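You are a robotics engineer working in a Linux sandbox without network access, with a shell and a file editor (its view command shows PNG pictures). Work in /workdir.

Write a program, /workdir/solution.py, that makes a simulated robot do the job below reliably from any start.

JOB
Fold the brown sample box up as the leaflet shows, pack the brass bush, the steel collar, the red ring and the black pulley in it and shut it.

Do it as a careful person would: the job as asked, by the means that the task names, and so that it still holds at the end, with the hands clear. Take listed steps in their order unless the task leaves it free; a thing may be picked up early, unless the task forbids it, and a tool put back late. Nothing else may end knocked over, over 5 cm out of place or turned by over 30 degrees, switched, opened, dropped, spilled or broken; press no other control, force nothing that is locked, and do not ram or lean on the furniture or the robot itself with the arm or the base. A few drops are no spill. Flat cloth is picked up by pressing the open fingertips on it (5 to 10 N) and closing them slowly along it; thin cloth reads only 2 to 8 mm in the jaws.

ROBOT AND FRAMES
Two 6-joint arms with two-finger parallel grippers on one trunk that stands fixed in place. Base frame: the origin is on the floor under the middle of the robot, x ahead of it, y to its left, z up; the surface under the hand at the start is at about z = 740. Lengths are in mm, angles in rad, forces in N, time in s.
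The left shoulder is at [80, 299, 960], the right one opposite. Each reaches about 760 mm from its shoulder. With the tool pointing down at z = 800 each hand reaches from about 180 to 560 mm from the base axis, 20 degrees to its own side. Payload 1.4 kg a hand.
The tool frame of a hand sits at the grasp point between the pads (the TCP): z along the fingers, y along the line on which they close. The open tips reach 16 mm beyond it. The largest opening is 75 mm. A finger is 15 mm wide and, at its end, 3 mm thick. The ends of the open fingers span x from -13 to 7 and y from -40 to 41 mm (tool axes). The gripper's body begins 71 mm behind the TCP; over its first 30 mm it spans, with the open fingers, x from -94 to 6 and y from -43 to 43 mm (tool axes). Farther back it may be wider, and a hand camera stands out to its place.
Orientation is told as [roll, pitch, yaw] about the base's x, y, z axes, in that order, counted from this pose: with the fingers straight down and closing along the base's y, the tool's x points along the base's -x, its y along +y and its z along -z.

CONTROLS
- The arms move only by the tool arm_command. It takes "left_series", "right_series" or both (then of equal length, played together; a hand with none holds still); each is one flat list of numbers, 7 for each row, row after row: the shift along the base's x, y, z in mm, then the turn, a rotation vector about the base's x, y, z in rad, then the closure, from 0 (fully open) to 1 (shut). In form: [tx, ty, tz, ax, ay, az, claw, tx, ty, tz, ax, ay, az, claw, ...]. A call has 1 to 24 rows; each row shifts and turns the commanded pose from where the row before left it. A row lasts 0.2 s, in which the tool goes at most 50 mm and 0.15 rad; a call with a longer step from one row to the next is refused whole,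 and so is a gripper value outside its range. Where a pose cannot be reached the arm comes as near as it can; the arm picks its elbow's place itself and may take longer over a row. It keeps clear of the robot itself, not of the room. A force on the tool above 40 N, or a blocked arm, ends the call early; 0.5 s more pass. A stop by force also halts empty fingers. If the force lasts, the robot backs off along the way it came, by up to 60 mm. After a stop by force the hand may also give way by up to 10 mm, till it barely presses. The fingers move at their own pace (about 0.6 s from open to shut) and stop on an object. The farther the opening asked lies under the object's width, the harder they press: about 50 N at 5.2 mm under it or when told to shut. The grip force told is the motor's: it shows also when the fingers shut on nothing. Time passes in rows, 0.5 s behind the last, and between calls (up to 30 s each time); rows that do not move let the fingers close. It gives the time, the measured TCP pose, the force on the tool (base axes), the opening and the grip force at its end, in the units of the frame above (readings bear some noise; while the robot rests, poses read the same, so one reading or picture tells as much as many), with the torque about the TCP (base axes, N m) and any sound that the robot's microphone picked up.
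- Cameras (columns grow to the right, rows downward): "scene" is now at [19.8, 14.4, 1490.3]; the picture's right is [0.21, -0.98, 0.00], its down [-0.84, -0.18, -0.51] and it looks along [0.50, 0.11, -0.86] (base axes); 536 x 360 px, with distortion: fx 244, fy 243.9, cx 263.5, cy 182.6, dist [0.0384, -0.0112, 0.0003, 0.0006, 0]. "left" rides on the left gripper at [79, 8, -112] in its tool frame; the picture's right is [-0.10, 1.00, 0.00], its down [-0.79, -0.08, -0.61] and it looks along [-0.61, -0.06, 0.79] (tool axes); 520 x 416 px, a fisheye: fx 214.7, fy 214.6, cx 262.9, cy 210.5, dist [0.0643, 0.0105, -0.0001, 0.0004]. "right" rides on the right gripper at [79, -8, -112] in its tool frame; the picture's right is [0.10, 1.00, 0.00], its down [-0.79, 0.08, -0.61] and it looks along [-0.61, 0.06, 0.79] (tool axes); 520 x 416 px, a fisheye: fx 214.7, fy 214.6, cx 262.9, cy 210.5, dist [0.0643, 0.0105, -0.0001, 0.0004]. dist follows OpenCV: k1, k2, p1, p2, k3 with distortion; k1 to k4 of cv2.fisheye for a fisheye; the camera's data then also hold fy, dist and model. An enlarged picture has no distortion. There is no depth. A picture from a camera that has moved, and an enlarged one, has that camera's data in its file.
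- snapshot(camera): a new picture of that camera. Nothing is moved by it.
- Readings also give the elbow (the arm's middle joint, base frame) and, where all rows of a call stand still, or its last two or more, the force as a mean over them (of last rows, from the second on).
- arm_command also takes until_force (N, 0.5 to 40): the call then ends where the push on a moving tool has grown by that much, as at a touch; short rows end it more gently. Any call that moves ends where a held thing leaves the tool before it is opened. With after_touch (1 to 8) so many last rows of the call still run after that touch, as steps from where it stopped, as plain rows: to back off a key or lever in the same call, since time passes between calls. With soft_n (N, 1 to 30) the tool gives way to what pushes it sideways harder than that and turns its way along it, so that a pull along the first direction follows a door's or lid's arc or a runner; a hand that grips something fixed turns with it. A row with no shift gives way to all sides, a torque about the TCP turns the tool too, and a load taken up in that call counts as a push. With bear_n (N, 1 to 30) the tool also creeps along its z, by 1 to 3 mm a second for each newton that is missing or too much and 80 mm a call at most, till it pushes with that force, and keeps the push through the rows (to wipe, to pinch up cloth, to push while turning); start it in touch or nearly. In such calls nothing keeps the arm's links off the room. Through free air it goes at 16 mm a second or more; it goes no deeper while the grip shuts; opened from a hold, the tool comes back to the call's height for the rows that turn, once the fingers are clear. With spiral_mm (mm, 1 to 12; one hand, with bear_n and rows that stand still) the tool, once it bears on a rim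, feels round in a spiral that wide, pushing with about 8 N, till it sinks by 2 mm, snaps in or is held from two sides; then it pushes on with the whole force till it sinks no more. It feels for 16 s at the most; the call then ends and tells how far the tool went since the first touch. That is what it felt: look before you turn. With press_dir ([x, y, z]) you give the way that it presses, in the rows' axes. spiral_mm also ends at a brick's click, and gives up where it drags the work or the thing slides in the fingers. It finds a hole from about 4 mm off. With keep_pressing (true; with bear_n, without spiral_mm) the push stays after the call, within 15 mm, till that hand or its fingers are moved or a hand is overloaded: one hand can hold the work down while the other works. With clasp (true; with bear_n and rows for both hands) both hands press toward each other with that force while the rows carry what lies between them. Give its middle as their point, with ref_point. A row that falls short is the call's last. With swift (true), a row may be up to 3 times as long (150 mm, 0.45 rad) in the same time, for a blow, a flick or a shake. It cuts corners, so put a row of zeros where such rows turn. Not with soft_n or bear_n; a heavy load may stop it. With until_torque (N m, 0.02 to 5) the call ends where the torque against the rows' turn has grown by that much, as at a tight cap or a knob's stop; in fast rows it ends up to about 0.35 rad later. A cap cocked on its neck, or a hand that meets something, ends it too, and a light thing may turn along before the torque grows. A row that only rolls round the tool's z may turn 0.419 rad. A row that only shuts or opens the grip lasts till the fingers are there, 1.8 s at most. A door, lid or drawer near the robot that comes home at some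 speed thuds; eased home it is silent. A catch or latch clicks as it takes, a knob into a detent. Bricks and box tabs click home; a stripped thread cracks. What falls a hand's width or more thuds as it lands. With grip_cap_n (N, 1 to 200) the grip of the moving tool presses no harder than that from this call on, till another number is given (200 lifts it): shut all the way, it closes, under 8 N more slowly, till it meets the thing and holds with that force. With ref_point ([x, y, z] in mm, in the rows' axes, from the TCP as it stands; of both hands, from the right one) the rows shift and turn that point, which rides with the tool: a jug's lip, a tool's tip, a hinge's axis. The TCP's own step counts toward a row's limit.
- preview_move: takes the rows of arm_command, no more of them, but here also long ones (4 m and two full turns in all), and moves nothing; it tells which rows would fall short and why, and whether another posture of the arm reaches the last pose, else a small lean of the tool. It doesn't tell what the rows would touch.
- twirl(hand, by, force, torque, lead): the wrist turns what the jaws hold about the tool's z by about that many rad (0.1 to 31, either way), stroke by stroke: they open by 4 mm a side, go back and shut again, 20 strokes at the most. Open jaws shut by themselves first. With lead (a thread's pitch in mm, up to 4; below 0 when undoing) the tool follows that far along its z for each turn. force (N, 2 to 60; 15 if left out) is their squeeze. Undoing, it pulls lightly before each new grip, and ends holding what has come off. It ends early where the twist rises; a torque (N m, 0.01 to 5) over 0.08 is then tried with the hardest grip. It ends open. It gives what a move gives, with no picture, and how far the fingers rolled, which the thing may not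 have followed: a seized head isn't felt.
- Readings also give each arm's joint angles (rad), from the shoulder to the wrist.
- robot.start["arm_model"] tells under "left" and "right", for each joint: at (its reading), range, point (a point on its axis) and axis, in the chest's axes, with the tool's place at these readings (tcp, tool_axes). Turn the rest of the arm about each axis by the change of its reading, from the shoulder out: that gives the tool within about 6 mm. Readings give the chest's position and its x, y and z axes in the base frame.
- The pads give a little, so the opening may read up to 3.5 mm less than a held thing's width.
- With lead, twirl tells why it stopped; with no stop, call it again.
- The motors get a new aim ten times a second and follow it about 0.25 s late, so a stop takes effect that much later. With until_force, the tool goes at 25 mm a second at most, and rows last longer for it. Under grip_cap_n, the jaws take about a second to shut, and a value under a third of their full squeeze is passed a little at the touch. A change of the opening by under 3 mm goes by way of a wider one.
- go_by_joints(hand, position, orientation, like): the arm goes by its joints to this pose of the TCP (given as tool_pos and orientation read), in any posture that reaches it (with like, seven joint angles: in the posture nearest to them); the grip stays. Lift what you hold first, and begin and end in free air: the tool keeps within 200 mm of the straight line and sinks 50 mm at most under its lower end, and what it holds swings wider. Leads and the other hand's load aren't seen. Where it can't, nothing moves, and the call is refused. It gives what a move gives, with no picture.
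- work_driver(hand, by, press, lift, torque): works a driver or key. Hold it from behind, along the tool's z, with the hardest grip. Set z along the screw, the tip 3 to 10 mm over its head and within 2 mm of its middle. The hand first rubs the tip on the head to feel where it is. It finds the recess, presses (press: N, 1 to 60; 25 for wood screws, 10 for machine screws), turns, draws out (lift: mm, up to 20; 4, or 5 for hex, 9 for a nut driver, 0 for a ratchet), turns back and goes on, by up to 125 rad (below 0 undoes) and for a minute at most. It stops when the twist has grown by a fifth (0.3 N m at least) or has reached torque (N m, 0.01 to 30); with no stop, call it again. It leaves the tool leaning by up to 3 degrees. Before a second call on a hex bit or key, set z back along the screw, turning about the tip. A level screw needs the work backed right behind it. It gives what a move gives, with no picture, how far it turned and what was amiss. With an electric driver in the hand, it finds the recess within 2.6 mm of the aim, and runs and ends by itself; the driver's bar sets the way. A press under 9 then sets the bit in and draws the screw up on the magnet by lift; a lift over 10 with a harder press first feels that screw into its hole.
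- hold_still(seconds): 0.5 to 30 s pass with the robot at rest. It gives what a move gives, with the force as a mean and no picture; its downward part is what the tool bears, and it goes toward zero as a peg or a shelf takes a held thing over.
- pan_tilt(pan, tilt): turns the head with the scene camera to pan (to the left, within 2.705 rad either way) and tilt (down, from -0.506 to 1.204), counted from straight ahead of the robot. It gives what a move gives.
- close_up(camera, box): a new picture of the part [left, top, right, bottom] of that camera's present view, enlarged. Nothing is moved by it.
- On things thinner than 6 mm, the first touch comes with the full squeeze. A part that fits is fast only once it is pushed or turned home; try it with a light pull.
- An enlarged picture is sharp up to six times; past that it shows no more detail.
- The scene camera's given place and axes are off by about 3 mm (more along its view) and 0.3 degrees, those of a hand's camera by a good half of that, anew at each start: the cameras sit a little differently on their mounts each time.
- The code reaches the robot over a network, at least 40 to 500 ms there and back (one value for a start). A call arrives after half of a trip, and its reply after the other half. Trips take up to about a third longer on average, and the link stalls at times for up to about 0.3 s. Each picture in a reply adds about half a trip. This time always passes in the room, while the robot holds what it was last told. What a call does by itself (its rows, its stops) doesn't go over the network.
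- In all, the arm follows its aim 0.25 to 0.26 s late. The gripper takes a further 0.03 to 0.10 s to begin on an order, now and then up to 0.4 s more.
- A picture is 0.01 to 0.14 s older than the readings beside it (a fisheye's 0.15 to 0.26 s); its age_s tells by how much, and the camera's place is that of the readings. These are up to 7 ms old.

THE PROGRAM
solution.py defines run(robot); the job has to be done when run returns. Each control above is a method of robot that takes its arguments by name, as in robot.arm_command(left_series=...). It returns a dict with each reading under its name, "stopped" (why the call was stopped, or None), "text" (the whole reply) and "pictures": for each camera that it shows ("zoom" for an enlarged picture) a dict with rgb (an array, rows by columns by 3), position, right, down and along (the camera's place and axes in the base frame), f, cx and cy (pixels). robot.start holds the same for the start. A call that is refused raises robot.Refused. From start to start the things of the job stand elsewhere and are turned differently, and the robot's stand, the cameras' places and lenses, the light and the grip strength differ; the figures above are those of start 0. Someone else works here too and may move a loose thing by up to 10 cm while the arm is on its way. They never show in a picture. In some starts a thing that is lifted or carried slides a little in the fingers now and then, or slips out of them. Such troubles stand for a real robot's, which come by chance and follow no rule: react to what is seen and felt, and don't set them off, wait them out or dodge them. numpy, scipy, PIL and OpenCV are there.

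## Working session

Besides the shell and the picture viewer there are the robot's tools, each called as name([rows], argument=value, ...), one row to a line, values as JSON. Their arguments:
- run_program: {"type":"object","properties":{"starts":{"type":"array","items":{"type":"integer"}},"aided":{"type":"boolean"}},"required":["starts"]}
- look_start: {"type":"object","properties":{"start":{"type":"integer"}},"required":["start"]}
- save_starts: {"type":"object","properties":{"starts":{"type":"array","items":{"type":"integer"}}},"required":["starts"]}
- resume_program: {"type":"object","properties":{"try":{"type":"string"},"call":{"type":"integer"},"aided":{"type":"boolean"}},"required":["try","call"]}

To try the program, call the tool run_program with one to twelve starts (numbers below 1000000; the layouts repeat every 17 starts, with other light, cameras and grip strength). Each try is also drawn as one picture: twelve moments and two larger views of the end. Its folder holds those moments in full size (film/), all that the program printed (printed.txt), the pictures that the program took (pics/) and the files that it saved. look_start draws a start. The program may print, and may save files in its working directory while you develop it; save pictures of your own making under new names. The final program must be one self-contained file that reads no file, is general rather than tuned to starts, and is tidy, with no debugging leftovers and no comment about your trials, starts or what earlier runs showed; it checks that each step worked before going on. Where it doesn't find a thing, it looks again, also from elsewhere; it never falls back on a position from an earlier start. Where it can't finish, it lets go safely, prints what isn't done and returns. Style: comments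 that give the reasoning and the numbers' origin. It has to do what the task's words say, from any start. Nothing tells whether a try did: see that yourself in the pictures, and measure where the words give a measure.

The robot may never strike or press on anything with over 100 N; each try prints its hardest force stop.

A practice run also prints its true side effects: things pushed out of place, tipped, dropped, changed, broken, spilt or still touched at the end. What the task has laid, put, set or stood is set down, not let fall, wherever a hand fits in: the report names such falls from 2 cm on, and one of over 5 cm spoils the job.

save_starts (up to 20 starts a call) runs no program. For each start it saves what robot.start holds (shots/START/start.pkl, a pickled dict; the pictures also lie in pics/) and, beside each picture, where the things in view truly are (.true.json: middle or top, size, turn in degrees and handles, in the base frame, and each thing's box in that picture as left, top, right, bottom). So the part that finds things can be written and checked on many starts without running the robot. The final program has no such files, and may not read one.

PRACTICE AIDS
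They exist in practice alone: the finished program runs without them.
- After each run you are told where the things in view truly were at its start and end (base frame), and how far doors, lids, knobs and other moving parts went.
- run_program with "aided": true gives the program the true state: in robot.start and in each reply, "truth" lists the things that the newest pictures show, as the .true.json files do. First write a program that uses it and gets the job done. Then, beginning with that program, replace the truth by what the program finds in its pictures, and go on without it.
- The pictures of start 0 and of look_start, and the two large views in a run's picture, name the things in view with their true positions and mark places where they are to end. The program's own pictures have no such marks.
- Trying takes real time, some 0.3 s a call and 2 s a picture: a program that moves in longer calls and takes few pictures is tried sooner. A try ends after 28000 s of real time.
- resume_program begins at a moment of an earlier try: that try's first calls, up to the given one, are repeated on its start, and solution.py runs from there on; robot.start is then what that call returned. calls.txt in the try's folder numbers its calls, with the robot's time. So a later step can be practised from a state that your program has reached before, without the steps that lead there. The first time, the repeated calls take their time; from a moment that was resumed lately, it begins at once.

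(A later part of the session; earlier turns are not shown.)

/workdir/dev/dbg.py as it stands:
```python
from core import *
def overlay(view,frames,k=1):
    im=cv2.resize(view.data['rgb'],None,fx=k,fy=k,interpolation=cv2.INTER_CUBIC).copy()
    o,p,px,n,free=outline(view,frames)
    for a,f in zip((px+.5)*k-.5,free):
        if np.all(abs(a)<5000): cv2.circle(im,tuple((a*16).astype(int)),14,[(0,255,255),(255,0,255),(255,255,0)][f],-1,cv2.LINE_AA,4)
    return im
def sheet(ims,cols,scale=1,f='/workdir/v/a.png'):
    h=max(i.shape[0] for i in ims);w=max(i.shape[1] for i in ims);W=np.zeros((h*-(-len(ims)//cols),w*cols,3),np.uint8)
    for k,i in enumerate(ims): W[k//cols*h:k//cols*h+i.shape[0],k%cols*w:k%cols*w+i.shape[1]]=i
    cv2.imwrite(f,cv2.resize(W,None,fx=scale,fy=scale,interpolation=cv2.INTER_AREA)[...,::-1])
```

View /workdir/v/a.png

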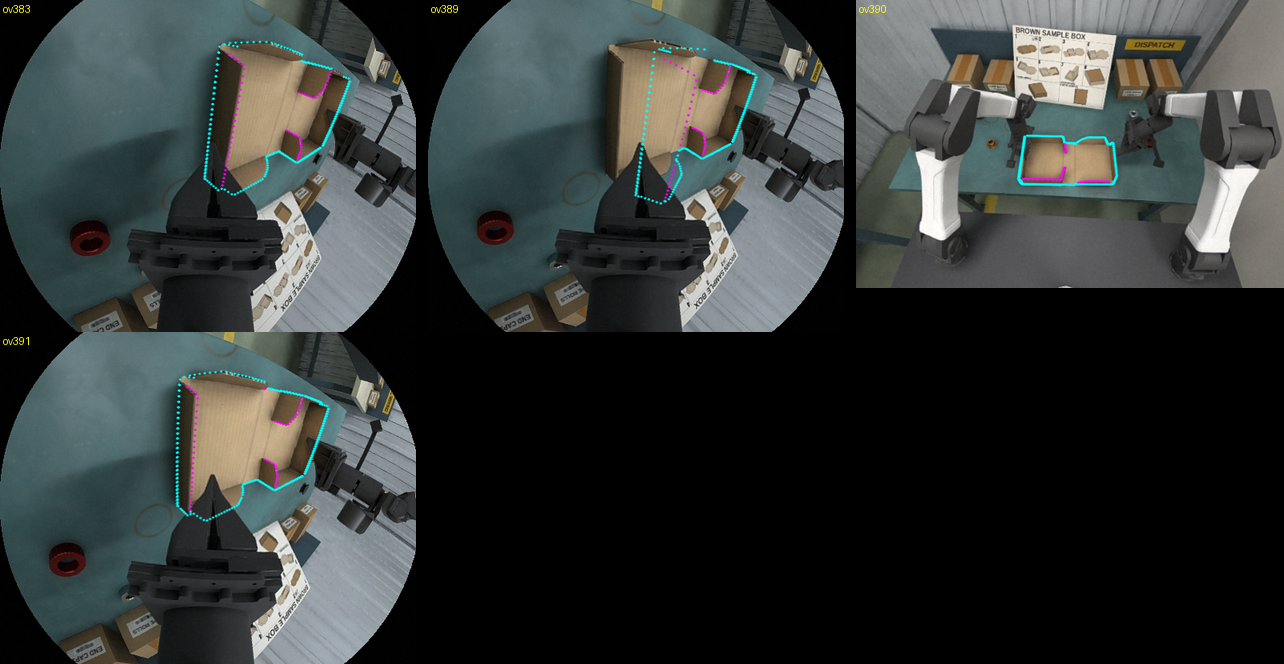

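```bash
cd /workdir; wc -l dev/*.py; cat dev/core.py
```

```text
    94 dev/boxm.py
    45 dev/cal1.py
    21 dev/cal2.py
    28 dev/cam.py
   425 dev/core.py
    11 dev/dbg.py
    53 dev/exp018.py
    36 dev/exp021.py
    78 dev/exp023.py
    29 dev/geo.py
    35 dev/kin.py
    71 dev/lab.py
    11 dev/m.py
   102 dev/mot.py
    77 dev/old_front.py
   180 dev/rig.py
   481 dev/steps.py
    17 dev/t1.py
    11 dev/t10.py
    19 dev/t11.py
     9 dev/t12.py
    17 dev/t13.py
    11 dev/t14.py
     9 dev/t15.py
    14 dev/t2.py
    15 dev/t3.py
     6 dev/t4.py
    13 dev/t5.py
     7 dev/t6.py
    14 dev/t7.py
    20 dev/t8.py
    10 dev/t9.py
  1969 total
import cv2
import numpy as np
from scipy.spatial import cKDTree
from scipy.spatial.transform import Rotation

rad, deg = np.radians, np.degrees
X, Y, Z = np.eye(3)
HANDS = ('left', 'right')
TABLE = 740.0   # height of the bench top, from the job sheet
CARD = 3.0      # thickness of the board


# ---------------------------------------------------------------- small geometry

def unit(v):
    return v / (np.linalg.norm(v, axis=-1, keepdims=True) + 1e-12)


def turn(axis, angle):
    """Rotation matrix about a unit axis."""
    c, s = np.cos(angle), np.sin(angle)
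    x, y, z = axis
    k = 1 - c
    return np.array([[c + x * x * k, x * y * k - z * s, x * z * k + y * s],
                     [y * x * k + z * s, c + y * y * k, y * z * k - x * s],
                     [z * x * k - y * s, z * y * k + x * s, c + z * z * k]])


def from_vector(v):
    angle = np.linalg.norm(v)
    return turn(np.asarray(v) / angle, angle) if angle > 1e-12 else np.eye(3)


def to_vector(R):
    return Rotation.from_matrix(R).as_rotvec()


def in_polygon(poly, pts):
    a, b, y = poly, np.roll(poly, -1, 0), pts[:, 1:2]
    rise = np.where(b[:, 1] == a[:, 1], 1e-9, b[:, 1] - a[:, 1])
    cross = ((a[:, 1] > y) != (b[:, 1] > y)) & (pts[:, :1] < a[:, 0] + (b[:, 0] - a[:, 0]) * (y - a[:, 1]) / rise)
    return cross.sum(1) % 2 == 1


# ---------------------------------------------------------------- the box

class Panel:
    """One flat piece of the blank. Its hinge runs through `at`; `out` points from there into the piece."""

    def __init__(self, parent, at, out, outline, slots=()):
        self.parent = parent
        self.at, self.out = np.array([*at, 0.]), np.array([*out, 0.])
        self.axis = np.cross(self.out, Z)
        self.poly = np.array(outline, float)
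        self.width = ((self.poly - self.at[:2]) @ self.out[:2]).max()
        pts, normals, in_slot = [], [], []
        for k, ring in enumerate([self.poly, *map(np.array, slots)]):
            for a, b in zip(ring, np.roll(ring, -1, 0)):
                length = np.linalg.norm(b - a)
                n = max(1, round(length / 6)) if length > 8 or k else 0
                pts += [[*(a + (b - a) * (i + .5) / n), 0] for i in range(n)]
                normals += [[(b - a)[1] / length, (a - b)[0] / length, 0]] * n
                in_slot += [k > 0] * n
        self.rim, self.rim_normal, self.in_slot = np.array(pts), np.array(normals), np.array(in_slot)
        low, high = self.poly.min(0) + 2, self.poly.max(0)
        grid = np.mgrid[low[0]:high[0]:9, low[1]:high[1]:9].reshape(2, -1).T
        grid = grid[in_polygon(self.poly, grid)]
        self.face = np.c_[grid, np.zeros(len(grid))]


def cut_pattern():
    """The blank as measured on enlarged pictures (mm). Origin: middle of the floor; v runs toward the lid."""
    def both(half):
        return half + [(-u, v) for u, v in half[::-1]]

    slots = [[(u, -72.7), (u, -68.3), (u + 37, -68.3), (u + 37, -72.7)] for u in (-69, 32)]
    p = {'floor': Panel(None, (0, 0), (0, 1), both([(91.5, -76.5), (91.5, 76.5)]), slots),
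         'front': Panel('floor', (0, -76.5), (0, -1), both([(91.5, -125), (91.5, -76.5)])),
         'top': Panel('front', (0, -125), (0, -1), both([(89, -131), (89, -125)])),
         'inner': Panel('top', (0, -131), (0, -1), both(
             [(33.5, -178), (35.5, -181), (65.5, -181), (67.5, -178), (86.3, -178), (88.7, -131)])),
         'back': Panel('floor', (0, 76.5), (0, 1), both([(91.5, 76.5), (91.5, 125)])),
         'lid': Panel('back', (0, 125), (0, 1), both([(87.5, 125), (87.5, 268)])),
         'flap': Panel('lid', (0, 268), (0, 1), both([(82, 268), (71, 307)]))}
    for s, k in ((1, '+'), (-1, '-')):
        def side(outline):
            return [(s * u, v) for u, v in outline][::s]

        p['side' + k] = Panel('floor', (s * 91.5, 0), (s, 0), side(
            [(91.5, -73.5), (139.5, -73.5), (139.5, 73.5), (91.5, 73.5)]))
        p['front ear' + k] = Panel('side' + k, (s * 116, -73.5), (0, -1), side(
            [(94.5, -133.5), (128, -133.5), (137.5, -113.5), (137.5, -73.5), (94.5, -73.5)]))
        p['back ear' + k] = Panel('side' + k, (s * 116, 73.5), (0, 1), side(
            [(94.5, 73.5), (137.5, 73.5), (137.5, 108.3), (128, 128.3), (94.5, 128.3)]))
        p['wing' + k] = Panel('lid', (s * 87.5, 210), (s, 0), side(
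            [(87.5, 130.5), (95, 132), (103, 138), (116, 153), (127, 175), (127, 245), (87.5, 260)]))
    return p


PANELS = cut_pattern()
HINGES = list(PANELS)[1:]


def ancestry(name):
    return [] if name == 'floor' else [name] + ancestry(PANELS[name].parent)


def place_panels(pose, angles):
    """For each panel (R, t) that takes points of the flat pattern (z = 0 mid-card) to the base frame."""
    frames = {'floor': (turn(Z, pose[2]), np.array([pose[0], pose[1], TABLE + CARD / 2]))}
    for name in HINGES:
        p = PANELS[name]
        R, t = frames[p.parent]
        fold = turn(p.axis, rad(angles[name]))
        frames[name] = R @ fold, t + R @ (p.at - fold @ p.at)
    return frames


def card_depth(frames, eye, pts):
    """How far along the ray from the eye through each point card is first met, in mm past that point."""
    rays = pts - eye
    far = np.linalg.norm(rays, axis=1)
    depth = np.full(len(pts), np.inf)
    for name, (R, t) in frames.items():
        o, d = (eye - t) @ R, rays @ R
        k = (np.sign(o[2]) * CARD / 2 - o[2]) / np.where(abs(d[:, 2]) < 1e-9, 1e-9, d[:, 2])
        hit = (k > 0) & in_polygon(PANELS[name].poly, o[:2] + d[:, :2] * k[:, None])
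        depth[hit] = np.minimum(depth[hit], ((k - 1) * far)[hit])
    return depth


# ---------------------------------------------------------------- the arms

class Chain:
    """Kinematics of one arm from robot.start['arm_model']; its third entry is a joint this arm lacks."""
    USED = [0, 1, 3, 4, 5, 6]

    def __init__(self, model, chest):
        self.at, self.range = np.array(model['at'])[self.USED], np.array(model['range'])[self.USED]
        self.point = np.array(model['point'])[self.USED] + chest
        self.axis = unit(np.array(model['axis'])[self.USED])
        self.tcp = np.array(model['tcp']) + chest
        self.R = Rotation.from_matrix(np.array(model['tool_axes']).T).as_matrix()

    def forward(self, q):
        """TCP, tool axes, and a point on and the direction of every joint's axis."""
        R, t, points, axes = np.eye(3), np.zeros(3), np.empty((6, 3)), np.empty((6, 3))
        for i in range(6):
            points[i], axes[i] = R @ self.point[i] + t, R @ self.axis[i]
            R = R @ turn(self.axis[i], q[i] - self.at[i])
            t = points[i] - R @ self.point[i]
        return R @ self.tcp + t, R @ self.R, points, axes

    def inverse(self, p, R, q):
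        """Joint angles nearest to q for a tool pose, and the miss in mm (200 mm stand for 1 rad)."""
        for _ in range(40):
            p1, R1, points, axes = self.forward(q)
            miss = np.r_[p - p1, 200 * to_vector(R @ R1.T)]
            if np.linalg.norm(miss) < 0.05:
                break
            J = np.c_[np.cross(axes, p1 - points), 200 * axes].T
            step = np.linalg.solve(J.T @ J + 25 * np.eye(6), J.T @ miss)
            q, before = np.clip(q + step * min(1, 0.5 / abs(step).max()), *self.range.T), q
            if abs(q - before).max() < 1e-4:
                break
        return q, np.linalg.norm(miss)


def read_pose(reply, hand):
    R = Rotation.from_euler('xyz', reply[hand + '_orientation']).as_matrix() @ np.diag([-1., 1, -1])
    return np.array(reply[hand + '_tool_pos']), R


# ---------------------------------------------------------------- pictures

class View:
    """A picture with its camera. `tint` is about +0.3 on brown card, 0 on grey and -0.3 on the green bench."""

    def __init__(self, picture, grey=None):
        self.data = picture
        self.eye = np.array(picture['position'], float)
        self.R = Rotation.from_matrix(np.array([picture[k] for k in ('right', 'down', 'along')]).T).as_matrix()
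        self.rgb = cv2.GaussianBlur(picture['rgb'].astype(np.float32), (0, 0), 0.7)
        r, g, b = np.moveaxis(self.rgb + 8, 2, 0)
        tint = np.log(r / np.sqrt(g * b))
        if grey is None:
            # Each camera has its own colour cast; the card is the commonest warm colour in a wide view.
            count, bins = np.histogram(tint[r > 50], np.arange(0.18, 0.5, 0.02))
            grey = bins[count.argmax()] + 0.01 - 0.3
        self.grey, self.tint = grey, (tint - grey).astype(np.float32)
        self.warmth = (r * np.exp(-grey) - (g + b) / 2).astype(np.float32)
        self.shade = np.log(r + g + b).astype(np.float32)

    def project(self, pts):
        d = self.data
        x, y, z = np.moveaxis((pts - self.eye) @ self.R, -1, 0)
        k = d.get('dist')
        if d.get('model') == 'fisheye':
            r = np.hypot(x, y) + 1e-9
            t = np.arctan2(r, z)
            scale = t * (1 + k[0] * t ** 2 + k[1] * t ** 4 + k[2] * t ** 6 + k[3] * t ** 8) / r
            a, b = x * scale, y * scale
        else:
            a, b = x / np.maximum(z, 1), y / np.maximum(z, 1)
            if d.get('model') == 'radial':
                r2 = np.minimum(a * a + b * b, 3)
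                scale = 1 + k[0] * r2 + k[1] * r2 ** 2 + k[4] * r2 ** 3
                a, b = (a * scale + 2 * k[2] * a * b + k[3] * (r2 + 2 * a * a),
                        b * scale + k[2] * (r2 + 2 * b * b) + 2 * k[3] * a * b)
        return np.stack([d['f'] * a + d['cx'], d.get('fy', d['f']) * b + d['cy']], -1)

    @staticmethod
    def sample(plane, px):
        """Values of an image plane at pixel positions of shape (n, m, 2); NaN outside the picture."""
        px = px.astype(np.float32)
        return cv2.remap(plane, px[..., 0], px[..., 1], cv2.INTER_LINEAR, borderValue=np.nan)


FREE, ON_CARD, SLOT = range(3)   # what lies behind an edge: the room, more card, the inside of a slot


def outline(view, frames):
    """Visible points on the card's edges: owner panel, place, pixel, outward image normal, kind of edge."""
    owner = np.concatenate([[i] * len(p.rim) for i, p in enumerate(PANELS.values())])
    slot = np.concatenate([p.in_slot for p in PANELS.values()])
    pts = np.concatenate([PANELS[n].rim @ R.T + t for n, (R, t) in frames.items()])
    out = np.concatenate([PANELS[n].rim_normal @ R.T for n, (R, t) in frames.items()])
    face = np.array([R[:, 2] for R, t in frames.values()])[owner]
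    ray, along = unit(pts - view.eye), np.cross(face, out)
    across = unit(np.cross(along, ray))
    across *= np.sign((across * out).sum(1))[:, None]
    # Of the two corners of the cut edge, the one that sticks out farther makes the outline.
    pts = pts + face * np.where(slot, 1, np.sign((face * across).sum(1)))[:, None] * CARD / 2
    behind = np.minimum(card_depth(frames, view.eye, pts + across), card_depth(frames, view.eye, pts + 5 * across))
    keep = ((behind > np.where(slot, -8, 12)) & (card_depth(frames, view.eye, pts - across) > -8)
            & (abs((along * ray).sum(1)) < 0.95) & (~slot | (np.linalg.norm(pts - view.eye, axis=1) < 1.3 * view.data['f'])))
    kind = np.where(slot, SLOT, np.where(np.isinf(behind), FREE, ON_CARD))
    owner, pts, across, along, kind = (a[keep] for a in (owner, pts, across, along, kind))
    px = view.project(pts)
    tangent = unit(view.project(pts + along) - px)
    normal = np.c_[tangent[:, 1], -tangent[:, 0]]
    normal *= np.sign((normal * (view.project(pts + across) - px)).sum(1))[:, None]
    return owner, pts, px, normal, kind


def edge_strength(view, px, normal, kind, reach):
    """Evidence (0..1) for a card edge at each half pixel within `reach` along the normals."""
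    offsets = np.arange(-reach - 3, reach + 3.01, 0.5)
    line = px[:, None] + offsets[None, :, None] * normal[:, None]
    tint, warmth, shade = (view.sample(plane, line) for plane in (view.tint, view.warmth, view.shade))
    with np.errstate(invalid='ignore'):
        inside, beyond, darker = tint[:, :-12] > 0.15, tint[:, 12:], shade[:, 4:-8] - shade[:, 8:-4]
        # The robot is dark grey: an edge against it is its own outline, not the card's.
        room = (beyond < -0.1) | ((beyond < 0.12) & (shade[:, :-12] - shade[:, 12:] < 0.8))
        step = (warmth[:, 4:-8] - warmth[:, 8:-4]) / (abs(warmth[:, :-12]) + abs(warmth[:, 12:]) + 15)
        evidence = np.choose(kind[:, None], [step * room, abs(darker) * 3 * (beyond > 0.15), darker.clip(0, 0.7)])
    return offsets[6:-6], np.nan_to_num(evidence * inside)


class Tracker:
    """Kalman filter over the box (place, turn, 14 creases) and the errors of both arms and the head camera.

    An arm's error is a set of joint offsets: a lasting part, and a part that holds near the last look only
    (play and sag change with the posture). So a look from a hand gives that hand's place relative to the box.
    """
    POSE, ANGLES, HEAD = slice(0, 3), slice(3, 17), slice(17, 23)
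    LASTING = {'left': slice(23, 29), 'right': slice(29, 35)}
    LOCAL = {'left': slice(35, 41), 'right': slice(41, 47)}
    LOCAL_SPREAD = np.array([.005, .005, .008, .015, .015, .015])

    def __init__(self, chains):
        self.chains = chains
        self.x = np.zeros(47)
        # The job sheet's figures: head camera 3 mm and 0.3 degrees, hands 2 to 6 degrees in all.
        self.P = np.diag(np.r_[20, 20, .1, [.3] * 14, [3] * 3, [.005] * 3, [.02, .03, .03, .05, .03, .03] * 2,
                               self.LOCAL_SPREAD, self.LOCAL_SPREAD] ** 2)
        self.grey = {}

    @property
    def pose(self):
        return self.x[self.POSE]

    @property
    def angles(self):
        return dict(zip(HINGES, self.x[self.ANGLES]))

    def frames(self, **changed):
        return place_panels(self.pose, {**self.angles, **changed})

    def offsets(self, hand):
        return self.x[self.LASTING[hand]] + self.x[self.LOCAL[hand]]

    def forget(self, index, value, spread):
        self.x[index] = value
        self.P[index, :] = self.P[:, index] = 0
        self.P[index, index] = np.square(spread)

    def set_angle(self, name, value, spread):
        self.forget(3 + HINGES.index(name), value, spread)

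    def spread(self, name):
        i = 3 + HINGES.index(name)
        return np.sqrt(self.P[i, i])

    def loosen(self, mm, turned):
        self.P[[0, 1, 2], [0, 1, 2]] += np.square([mm, mm, turned])

    def view(self, picture, camera, q=None):
        """Wrap a new picture; q: the joint readings of the hand that carries the camera."""
        view = View(picture, self.grey.get(camera))
        self.grey[camera] = view.grey
        view.camera, view.q, view.given = camera, q, (view.eye, view.R)
        if camera in HANDS:
            self.forget(np.r_[self.LOCAL[camera]], 0, self.LOCAL_SPREAD)
        self.correct(view)
        return view

    def correct(self, view):
        eye, R = view.given
        if view.camera in HANDS:
            chain = self.chains[view.camera]
            p0, R0 = chain.forward(view.q)[:2]
            p1, R1, view.points, view.axes = chain.forward(view.q + self.offsets(view.camera))
            view.eye, view.R = p1 + R1 @ R0.T @ (eye - p0), R1 @ R0.T @ R
        else:
            view.eye, view.R = eye + self.x[self.HEAD][:3], from_vector(self.x[self.HEAD][3:]) @ R

    def jacobian(self, view, frames, owner, pts, px, normal):
        """How far each outline point moves along its image normal for a unit change of each state."""
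        g = np.stack([((view.project(pts + 0.1 * e) - px) * normal).sum(1) / 0.1 for e in np.eye(3)], 1)

        def swing(point, axis):
            return (np.cross(axis, pts - point) * g).sum(1)

        J = np.zeros((len(pts), len(self.x)))
        J[:, :2], J[:, 2] = g[:, :2], swing(frames['floor'][1], Z)
        for i, name in enumerate(HINGES):
            R, t = frames[name]
            carried = np.array([name in ancestry(other) for other in PANELS])[owner]
            J[:, 3 + i] = carried * rad(swing(R @ PANELS[name].at + t, R @ PANELS[name].axis))
        if view.camera in HANDS:
            J[:, self.LASTING[view.camera]] = J[:, self.LOCAL[view.camera]] = np.stack(
                [-swing(p, a) for p, a in zip(view.points, view.axes)], 1)
        else:
            J[:, self.HEAD] = -np.c_[g, np.stack([swing(view.eye, e) for e in np.eye(3)], 1)]
        return J

    def fit(self, view, reaches=(24, 16, 10, 6, 4, 3, 2)):
        """Pull the model onto the edges in the picture; returns the share and number of edge points met."""
        x0, weight0 = self.x.copy(), np.linalg.inv(self.P)
        for reach in reaches:
            self.correct(view)
            frames = self.frames()
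            owner, pts, px, normal, kind = outline(view, frames)
            if len(pts) < 10:
                self.x = x0
                return 0, 0
            offsets, strength = edge_strength(view, px, normal, kind, reach)
            best = (strength * np.exp(-(offsets / (1.5 * reach)) ** 2)).argmax(1).clip(2, len(offsets) - 3)
            near = np.take_along_axis(strength, best[:, None] + np.arange(-2, 3), 1)
            peak = (near - near[:, 2:3] / 2).clip(0)
            error = offsets[best] + 0.5 * (peak @ np.arange(-2, 3)) / (peak.sum(1) + 1e-9)
            # Card on card is a faint cue that creases and shadows mimic: trust it only close up, and less.
            trust = (near[:, 2] > 0.15) * np.choose(kind, [1, 0.3 * (reach <= 6), 0.6 * (reach <= 10)])
            J = self.jacobian(view, frames, owner, pts, px, normal)
            sigma, step = max(reach / 3, 0.8), np.zeros(len(x0))
            for _ in range(6):
                # Neighbouring points share their errors, so four of them count as one.
                w = trust / (1 + ((error - J @ step) / (1.5 * sigma)) ** 2) ** 2 / sigma ** 2 / 4
                information = J.T @ (J * w[:, None]) + weight0
                step = np.linalg.solve(information, J.T @ (w * error) - weight0 @ (self.x - x0))
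            self.x = self.x + step
        self.P = np.linalg.inv(information)
        self.correct(view)
        met = (trust > 0) & (abs(error - J @ step) < 1.5)
        # A point that should be card but shows bench, or the other way round, speaks against the fit.
        with np.errstate(invalid='ignore'):
            tint = view.sample(view.tint, px[:, None] + np.array([-4, 4])[None, :, None] * normal[:, None])
            wrong = (kind != SLOT) & (tint[:, 0] < -0.15) | (kind == FREE) & (tint[:, 1] > 0.2)
        return met.sum() / max(1, met.sum() + (wrong & ~met).sum()), int((met & (kind != ON_CARD)).sum())

    def follow(self, view):
        """Fit a picture; where that goes badly, try again with more doubt about the creases and the place.
        A fit that stays bad is not believed. Returns whether the box was recognised."""
        x0, P0, best = self.x, self.P, (0, self.x, self.P)
        for doubt, radius in ((0, 0), (1, 0), (1, 48), (1, 132)):
            self.x, self.P = x0.copy(), P0.copy()
            self.loosen(12 * doubt, 0.06 * doubt)
            for name in HINGES:
                if doubt and self.spread(name) > 3:
                    self.set_angle(name, self.angles[name], 25)
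            if radius:
                self.correct(view)
                self.search(view, self.pose[:2], radius, self.pose[2] + rad(np.arange(-4, 5) * radius / 22))
            share, count = self.fit(view)
            if count > 30 and share > best[0] + 0.02:
                best = share, self.x, self.P
            if best[0] > 0.93:
                break
        self.x, self.P = best[1:] if best[0] > 0.8 else (x0, P0)
        self.correct(view)
        self.share = best[0], count, doubt + radius
        return best[0] > 0.8

    def search(self, view, centre, radius, turns):
        """Coarse place and turn of the box from its colour: card inside the outline, none just outside."""
        frames = place_panels((0, 0, 0), self.angles)
        inner = np.concatenate([PANELS[n].face @ R.T + t for n, (R, t) in frames.items()])[::4]
        outer = np.concatenate([(PANELS[n].rim + 12 * PANELS[n].rim_normal) @ R.T + t
                                for n, (R, t) in frames.items()])
        evidence = np.clip(view.tint / 0.2, -1, 1)
        best = (-np.inf, None)
        for pitch, spin in ((12, turns), (4, rad([-4, -2, 0, 2, 4]))):
            shifts = np.mgrid[-radius:radius + 1:pitch, -radius:radius + 1:pitch, :1].reshape(3, -1).T + [*centre, 0]
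            for yaw in spin + (0 if best[1] is None else best[1][2]):
                R = turn(Z, yaw)
                rim = outer[np.isinf(card_depth(frames, (view.eye - [*centre, 0]) @ R, outer))][::2]
                seen = [np.nan_to_num(view.sample(evidence, view.project(p @ R.T + shifts[:, None])))
                        for p in (inner, rim)]
                score = seen[0].mean(1) - seen[1].mean(1)
                if score.max() > best[0]:
                    best = score.max(), np.r_[shifts[score.argmax(), :2], yaw]
            centre, radius = best[1][:2], 12
        self.forget(np.arange(3), best[1], [8, 8, 0.04])
        return best[0]
```

```bash
cd /workdir; cat dev/rig.py; cat dev/lab.py; cat solution.py
```

```text
import re
from core import *

# ---------------------------------------------------------------- moving

TIP = np.array([0, 0, 16.])                         # end of the shut fingers, in the tool frame
STIFFNESS = np.array([80, 80, 80, 10, 10, 10]) * 1e3  # N mm per rad, from how far a pushing arm trails its aim
DOWN = np.diag([-1., 1, -1])                        # tool axes with the fingers straight down


class Trouble(Exception):
    """A move or a step did not go as planned."""


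def leaning(yaw, lean=0, toward=0):
    """Tool turned by yaw about the vertical, its body then leant toward a compass direction (all degrees)."""
    return from_vector(rad(lean) * turn(Z, rad(toward)) @ Y) @ turn(Z, rad(yaw)) @ DOWN


class Rig:
    """The robot, with what has been seen of its errors and of the box."""

    def __init__(self, robot):
        self.robot, self.reply = robot, robot.start
        chest = np.array(robot.start['chest position'])
        self.chains = {h: Chain(robot.start['arm_model'][h], chest) for h in HANDS}
        self.box = Tracker(self.chains)
        self.sent = {h: read_pose(self.reply, h) for h in HANDS}
        self.opening = {h: 75. for h in HANDS}
        self.lag = {h: np.zeros(6) for h in HANDS}
        self.clicks = 0

    def call(self, name, **arguments):
        reply = getattr(self.robot, name)(**arguments)
        self.reply = {**self.reply, **reply}
        self.clicks += sum(line.count('click') for line in re.findall(r'heard:.*', reply['text']))
        return reply

    def joints(self, hand):
        read = np.array(self.reply[hand + '_joint angles'])[Chain.USED]
        return self.chains[hand].inverse(*read_pose(self.reply, hand), read)[0]

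    def width(self, hand):
        return self.reply[hand + '_grip_width']

    def where(self, hand, at=TIP):
        """True place of a point of the tool, and the tool's true axes."""
        p, R = self.chains[hand].forward(self.joints(hand) + self.box.offsets(hand))[:2]
        return p + R @ at, R

    def picture(self, camera):
        picture = self.call('snapshot', camera=camera)['pictures'][camera]
        return self.box.view(picture, camera, self.joints(camera) if camera in HANDS else None)

    def look(self, camera):
        """Bring the box up to date from a new picture; the head camera helps where a hand's has lost it."""
        for eye in (camera, 'scene', camera):
            if self.box.follow(self.picture(eye)) and eye == camera:
                return
        raise Trouble('the box is not recognised')

    def solve(self, hand, point, R, at=TIP):
        """True joint angles that put the tool point `at` on `point`; None where there are none."""
        now = self.joints(hand)
        for seed in (now, np.r_[now[:5], 0]):
            q, miss = self.chains[hand].inverse(point - R @ at, R, seed)
            if miss < 1:
                return q

    def reaches(self, hand, poses, spare=0.06):
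        """Whether all (point, R) are within reach with `spare` rad left in each joint for sag and pushing."""
        low, high = self.chains[hand].range.T + self.box.offsets(hand)
        solutions = (self.solve(hand, *pose) for pose in poses)
        return all(q is not None and (q > low + spare).all() and (q < high - spare).all() for q in solutions)

    def aim(self, hand, point, R, at=TIP, force=None, moment=0, opening=None):
        """The pose to send so that the tool point `at` truly comes to `point` and exerts a force (N) and a
        moment (N mm) there: the joints are springs, so each is sent its torque's worth beyond the place."""
        chain, q = self.chains[hand], self.solve(hand, point, R, at)
        if q is None:
            raise Trouble(f'the {hand} hand does not reach {np.round(point)}')
        if force is not None:
            points, axes = chain.forward(q)[2:]
            q = q + (axes * (np.cross(point - points, force) + moment)).sum(1) / STIFFNESS
        return *chain.forward(q - self.box.offsets(hand) + self.lag[hand])[:2], opening

    def rows(self, hand, way, step, spin):
        (p, R), opening, rows = self.sent[hand], self.opening[hand], []
        for p1, R1, opening1 in way:
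            opening1 = opening if opening1 is None else opening1
            swing = to_vector(R1 @ R.T)
            n = int(max(1, np.ceil(np.linalg.norm(p1 - p) / step), np.ceil(np.linalg.norm(swing) / spin)))
            # The fingers open in step with the way, but shut in one go: only that gives their full squeeze.
            first = min(opening1, max(opening, self.width(hand))) if opening1 > opening else opening1
            rows += [[*(p1 - p) / n, *swing / n, 1 - w / 75] for w in np.linspace(first, opening1, n + 1)[1:]]
            p, R, opening = p1, R1, opening1
        return rows

    def move(self, ways, step=45, spin=0.14, **options):
        """Send each hand along its way, a list of aims, by at most `step` mm and `spin` rad a row."""
        series = {h: self.rows(h, way, step, spin) for h, way in ways.items()}
        count = max(map(len, series.values()))
        for rows in series.values():
            rows += [[0] * 6 + rows[-1][6:]] * (count - len(rows))
        for first in range(0, count, 24):
            part = {h: np.array(rows[first:first + 24]) for h, rows in series.items()}
            reply = self.call('arm_command', **{h + '_series': rows.ravel().tolist() for h, rows in part.items()},
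                              **options)
            for h, rows in part.items():
                p, R = self.sent[h]
                for row in rows:
                    p, R = p + row[:3], from_vector(row[3:6]) @ R
                self.sent[h], self.opening[h] = (p, R), 75 * (1 - rows[-1, 6])
            if 'commanded pose is now the measured' in reply['text']:
                # A stop takes the load off both arms; one that only holds the work down has to bear on it again.
                idle = {h: [(*self.sent[h], None)] for h in HANDS if h not in ways}
                self.sent = {h: read_pose(reply, h) for h in HANDS}
                if idle:
                    self.move(idle, step=6)
            short = np.array(re.findall(r'short by ([\d.]+) mm and ([\d.]+) rad', reply['text']) or [[0, 0]], float)
            if reply['stopped'] or (short.max(0) > [2, 0.12]).any():
                raise Trouble(reply['stopped'] or 'a pose was out of reach')

    def push(self, hand, way, **options):
        """A move on which card may spring out of the jaws: that stops the robot, but here it is no loss."""
        for _ in range(4):
            try:
                return self.move({hand: way}, **options)
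            except Trouble as trouble:
                if 'left the tool' not in str(trouble):
                    raise
                way = way[-1:]

    def wait(self, seconds):
        self.call('hold_still', seconds=seconds)

    def grip(self, hand, opening, **options):
        self.move({hand: [(*self.sent[hand], opening)]}, **options)

    def route(self, hand, point, R, at=TIP, opening=None, clear=70):
        """Aims that take the hand up till its tips are `clear` mm over the bench, across and down to a pose.
        The way across is straight in the joints, so that no joint meets its end on it."""
        chain = self.chains[hand]

        def raised(p, R):
            return p + Z * max(0, TABLE + clear - (p + R @ TIP)[2]), R

        goal = self.aim(hand, point, R, at, opening=opening)
        first = chain.inverse(*raised(*self.sent[hand]), self.joints(hand))[0]
        last = chain.inverse(*raised(*goal[:2]), self.solve(hand, point, R, at))[0]
        count = int(abs(last - first).max() / 0.4) + 2
        way = [(*raised(*chain.forward(q)[:2]), None) for q in np.linspace(first, last, count)]
        return way[:-1] + [(*way[-1][:2], opening), goal]

    def learn_lag(self, hand):
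        """In free air the gap between the aim and the reading is sag and friction; later aims allow for it."""
        q = self.joints(hand)
        self.lag[hand] = self.chains[hand].inverse(*self.sent[hand], q)[0] - q

    def travel(self, hand, point, R, at=TIP, opening=None, clear=70):
        self.move({hand: self.route(hand, point, R, at, opening, clear)}, grip_cap_n=200)
        self.learn_lag(hand)

    def settle(self, hand, point, R, at=TIP, within=1.5, tries=2):
        """Go the last bit to a pose in free air and work off what sag and friction leave of the way."""
        for _ in range(tries):
            self.move({hand: [self.aim(hand, point, R, at)]}, step=15)
            self.learn_lag(hand)
            if np.linalg.norm(self.where(hand, at)[0] - point) < within:
                break

    def insist(self, hand, point, R, at, force, moment=0, within=2.5):
        """Under load the soft arm stops short of a place: aim beyond it by what is missing, 12 mm at most."""
        beyond = np.zeros(3)
        for _ in range(2):
            missing = point - self.where(hand, at)[0]
            if np.linalg.norm(missing) < within:
                break
            beyond += unit(missing) * min(np.linalg.norm(missing), 6)
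            self.move({hand: [self.aim(hand, point + beyond, R, at, force, moment)]}, step=8)
"""Development wrapper: log, truth, overlays, resume."""
import pickle, glob, os, time, traceback
import rig as _rig
from rig import *
from dbg import overlay
np.set_printoptions(precision=1,suppress=True,linewidth=200)
LOG=open('log.txt','w')
def log(*a): print(*a,file=LOG,flush=True)
SHORT={'right side':'side+','left side':'side-','right front ear':'front ear+','left front ear':'front ear-','right back ear':'back ear+','left back ear':'back ear-','front wall':'front','wall top':'top','inner wall':'inner','back wall':'back','lid':'lid','lid flap':'flap','right lid wing':'wing+','left lid wing':'wing-'}
AB={n:''.join(w[0] for w in n.split())+(n[-1] if n[-1] in '+-' else n[1]) for n in HINGES}
START=int(os.getcwd().split('start')[-1]) if 'start' in os.getcwd() else -1
CUR=[None];_follow=Tracker.follow
def follow(box,view):
    r=_follow(box,view);s=CUR[0]
    if s: cv2.imwrite(f'ov{s.n:03d}.png',overlay(view,box.frames())[...,::-1]);log('  look',view.camera,'%.2f %d d%d'%box.share,s.state())
    return r
Tracker.follow=follow
class Lab(Rig):
    def __init__(s,robot):
        s.clicks=0;s.truth={};s.n=0;s.rec=[];s.np=0;s.resumed=False
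        if robot.start['t']>0.5:
            r=robot.start;best=(1e9,)
            for f in sorted(glob.glob(f'/workdir/runs/*start{START}/state.pkl'))[-40:]:
                fh=open(f,'rb')
                while True:
                    try: key,blob=pickle.load(fh)
                    except Exception: break
                    d=abs(r['t']-key[0])*.05+sum(np.linalg.norm(np.array(r[h+'_tool_pos'])-k) for h,k in zip(HANDS,key[1:]))
                    if d<=best[0]+1e-9: best=(d,blob,f)
            s.__dict__.update(pickle.loads(best[1]));s.robot=robot;s.reply={**s.reply,**r};s.resumed=True;log('resumed',round(best[0],2),best[2],'call',s.n)
        else: Rig.__init__(s,robot)
        s.note(robot.start)
    def note(s,r):
        for t in r.get('truth',[]): s.truth[t['name']]=t
    def save(s):
        s.job={k:v for k,v in s.jobref.__dict__.items() if k not in('rig','box')};d={k:v for k,v in s.__dict__.items() if k not in('robot','reply','jobref')};d['reply']={k:v for k,v in s.reply.items() if k not in('pictures','truth','text')}
        with open('state.pkl','ab') as f: pickle.dump(((s.reply['t'],*[np.array(s.reply[h+'_tool_pos']) for h in HANDS]),pickle.dumps(d)),f)
    def call(s,name,**k):
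        s.save()
        r=Rig.call(s,name,**k);s.n+=1;s.note(r)
        if name in('arm_command','hold_still'):
            extra=[l for l in r['text'].split('\n') if l and not l.startswith(('t:','left_','right_','chest','head','left joints','right joints','stops so far'))]
            if extra: log('   >',s.n,' | '.join(extra)[:220])
        return r
    def ta(s): return {SHORT[n[17:]]:t['now'] for n,t in s.truth.items() if 'now' in t and n[17:] in SHORT}
    def tpose(s):
        b=s.truth['brown sample box'];return np.array([*b['centre'][:2],rad(b['yaw'])])
    def state(s):
        p=s.box.pose;ta=s.ta();A=s.box.angles;o=f"#{s.n} t{s.reply['t']:.0f} box {p[0]:.0f},{p[1]:.0f},{deg(p[2])%360:.0f}"
        if 'brown sample box' in s.truth:
            b=s.truth['brown sample box'];o+=f" (true {b['centre'][0]:.0f},{b['centre'][1]:.0f},{b['yaw']%360:.0f} z{b['centre'][2]-740:.0f} tilt{b['tilt']})"
        return o+' '+' '.join(f"{AB[n]}={A[n]:.0f}"+(f"({ta[n]:.0f})" if n in ta else '') for n in HINGES if abs(A[n])>2 or abs(ta.get(n,0))>2)
    def picture(s,camera):
        view=Rig.picture(s,camera)
        pickle.dump((view.data,camera,view.q,s.box.x,s.box.P,s.box.grey,s.ta()),open(f'view{s.n:03d}.pkl','wb'))
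        CUR[0]=s;return view
    def report(s,h,name,tag):
        r=s.reply;ta=s.ta();log('   ',s.n,tag,name,'w%.1f g%.0f'%(s.width(h),r[h+'_grip_force']),'F',np.array(r[h+'_force']),'M',np.array(r[h+'_moment'])*10,' '.join(f'{AB[n]}={a:.1f}' for n,a in ta.items() if abs(a)>2 and (n==name or n in ancestry(name) or name in ancestry(n) or name=='front' and n[:4] in('side','fron') or name=='lid' and n[:4]!='fron')))
    def snap(s,camera,box=None):
        picture=(s.call('snapshot',camera=camera)['pictures'][camera] if box is None else s.call('close_up',camera=camera,box=box)['pictures']['zoom'])
        cv2.imwrite(f'ov{s.n:03d}.png',picture['rgb'][...,::-1])
def guarded(f):
    def run(robot):
        from steps import Folder
        g=Lab(robot);job=Folder(g)
        if g.resumed: job.__dict__.update(g.job);job.rig=g;job.box=g.box
        g.jobref=job
        try: f(g,job)
        except Exception: log(''.join(l+'\n' for l in traceback.format_exc().split('\n')[-14:] if '^^' not in l and '~~' not in l))
        g.save();log('END',g.state())
    return run
import sys
sys.path.insert(0,'/workdir/dev')
from lab import *
from steps import *
@guarded
def run(g,j):
    j.lift_lid(); log('== lifted',g.n); j.raise_back(); log('== back',g.n); j.park(j.rear); j.centre_box()
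    j.park(*HANDS); g.look('scene'); log('== parked',g.n)
```

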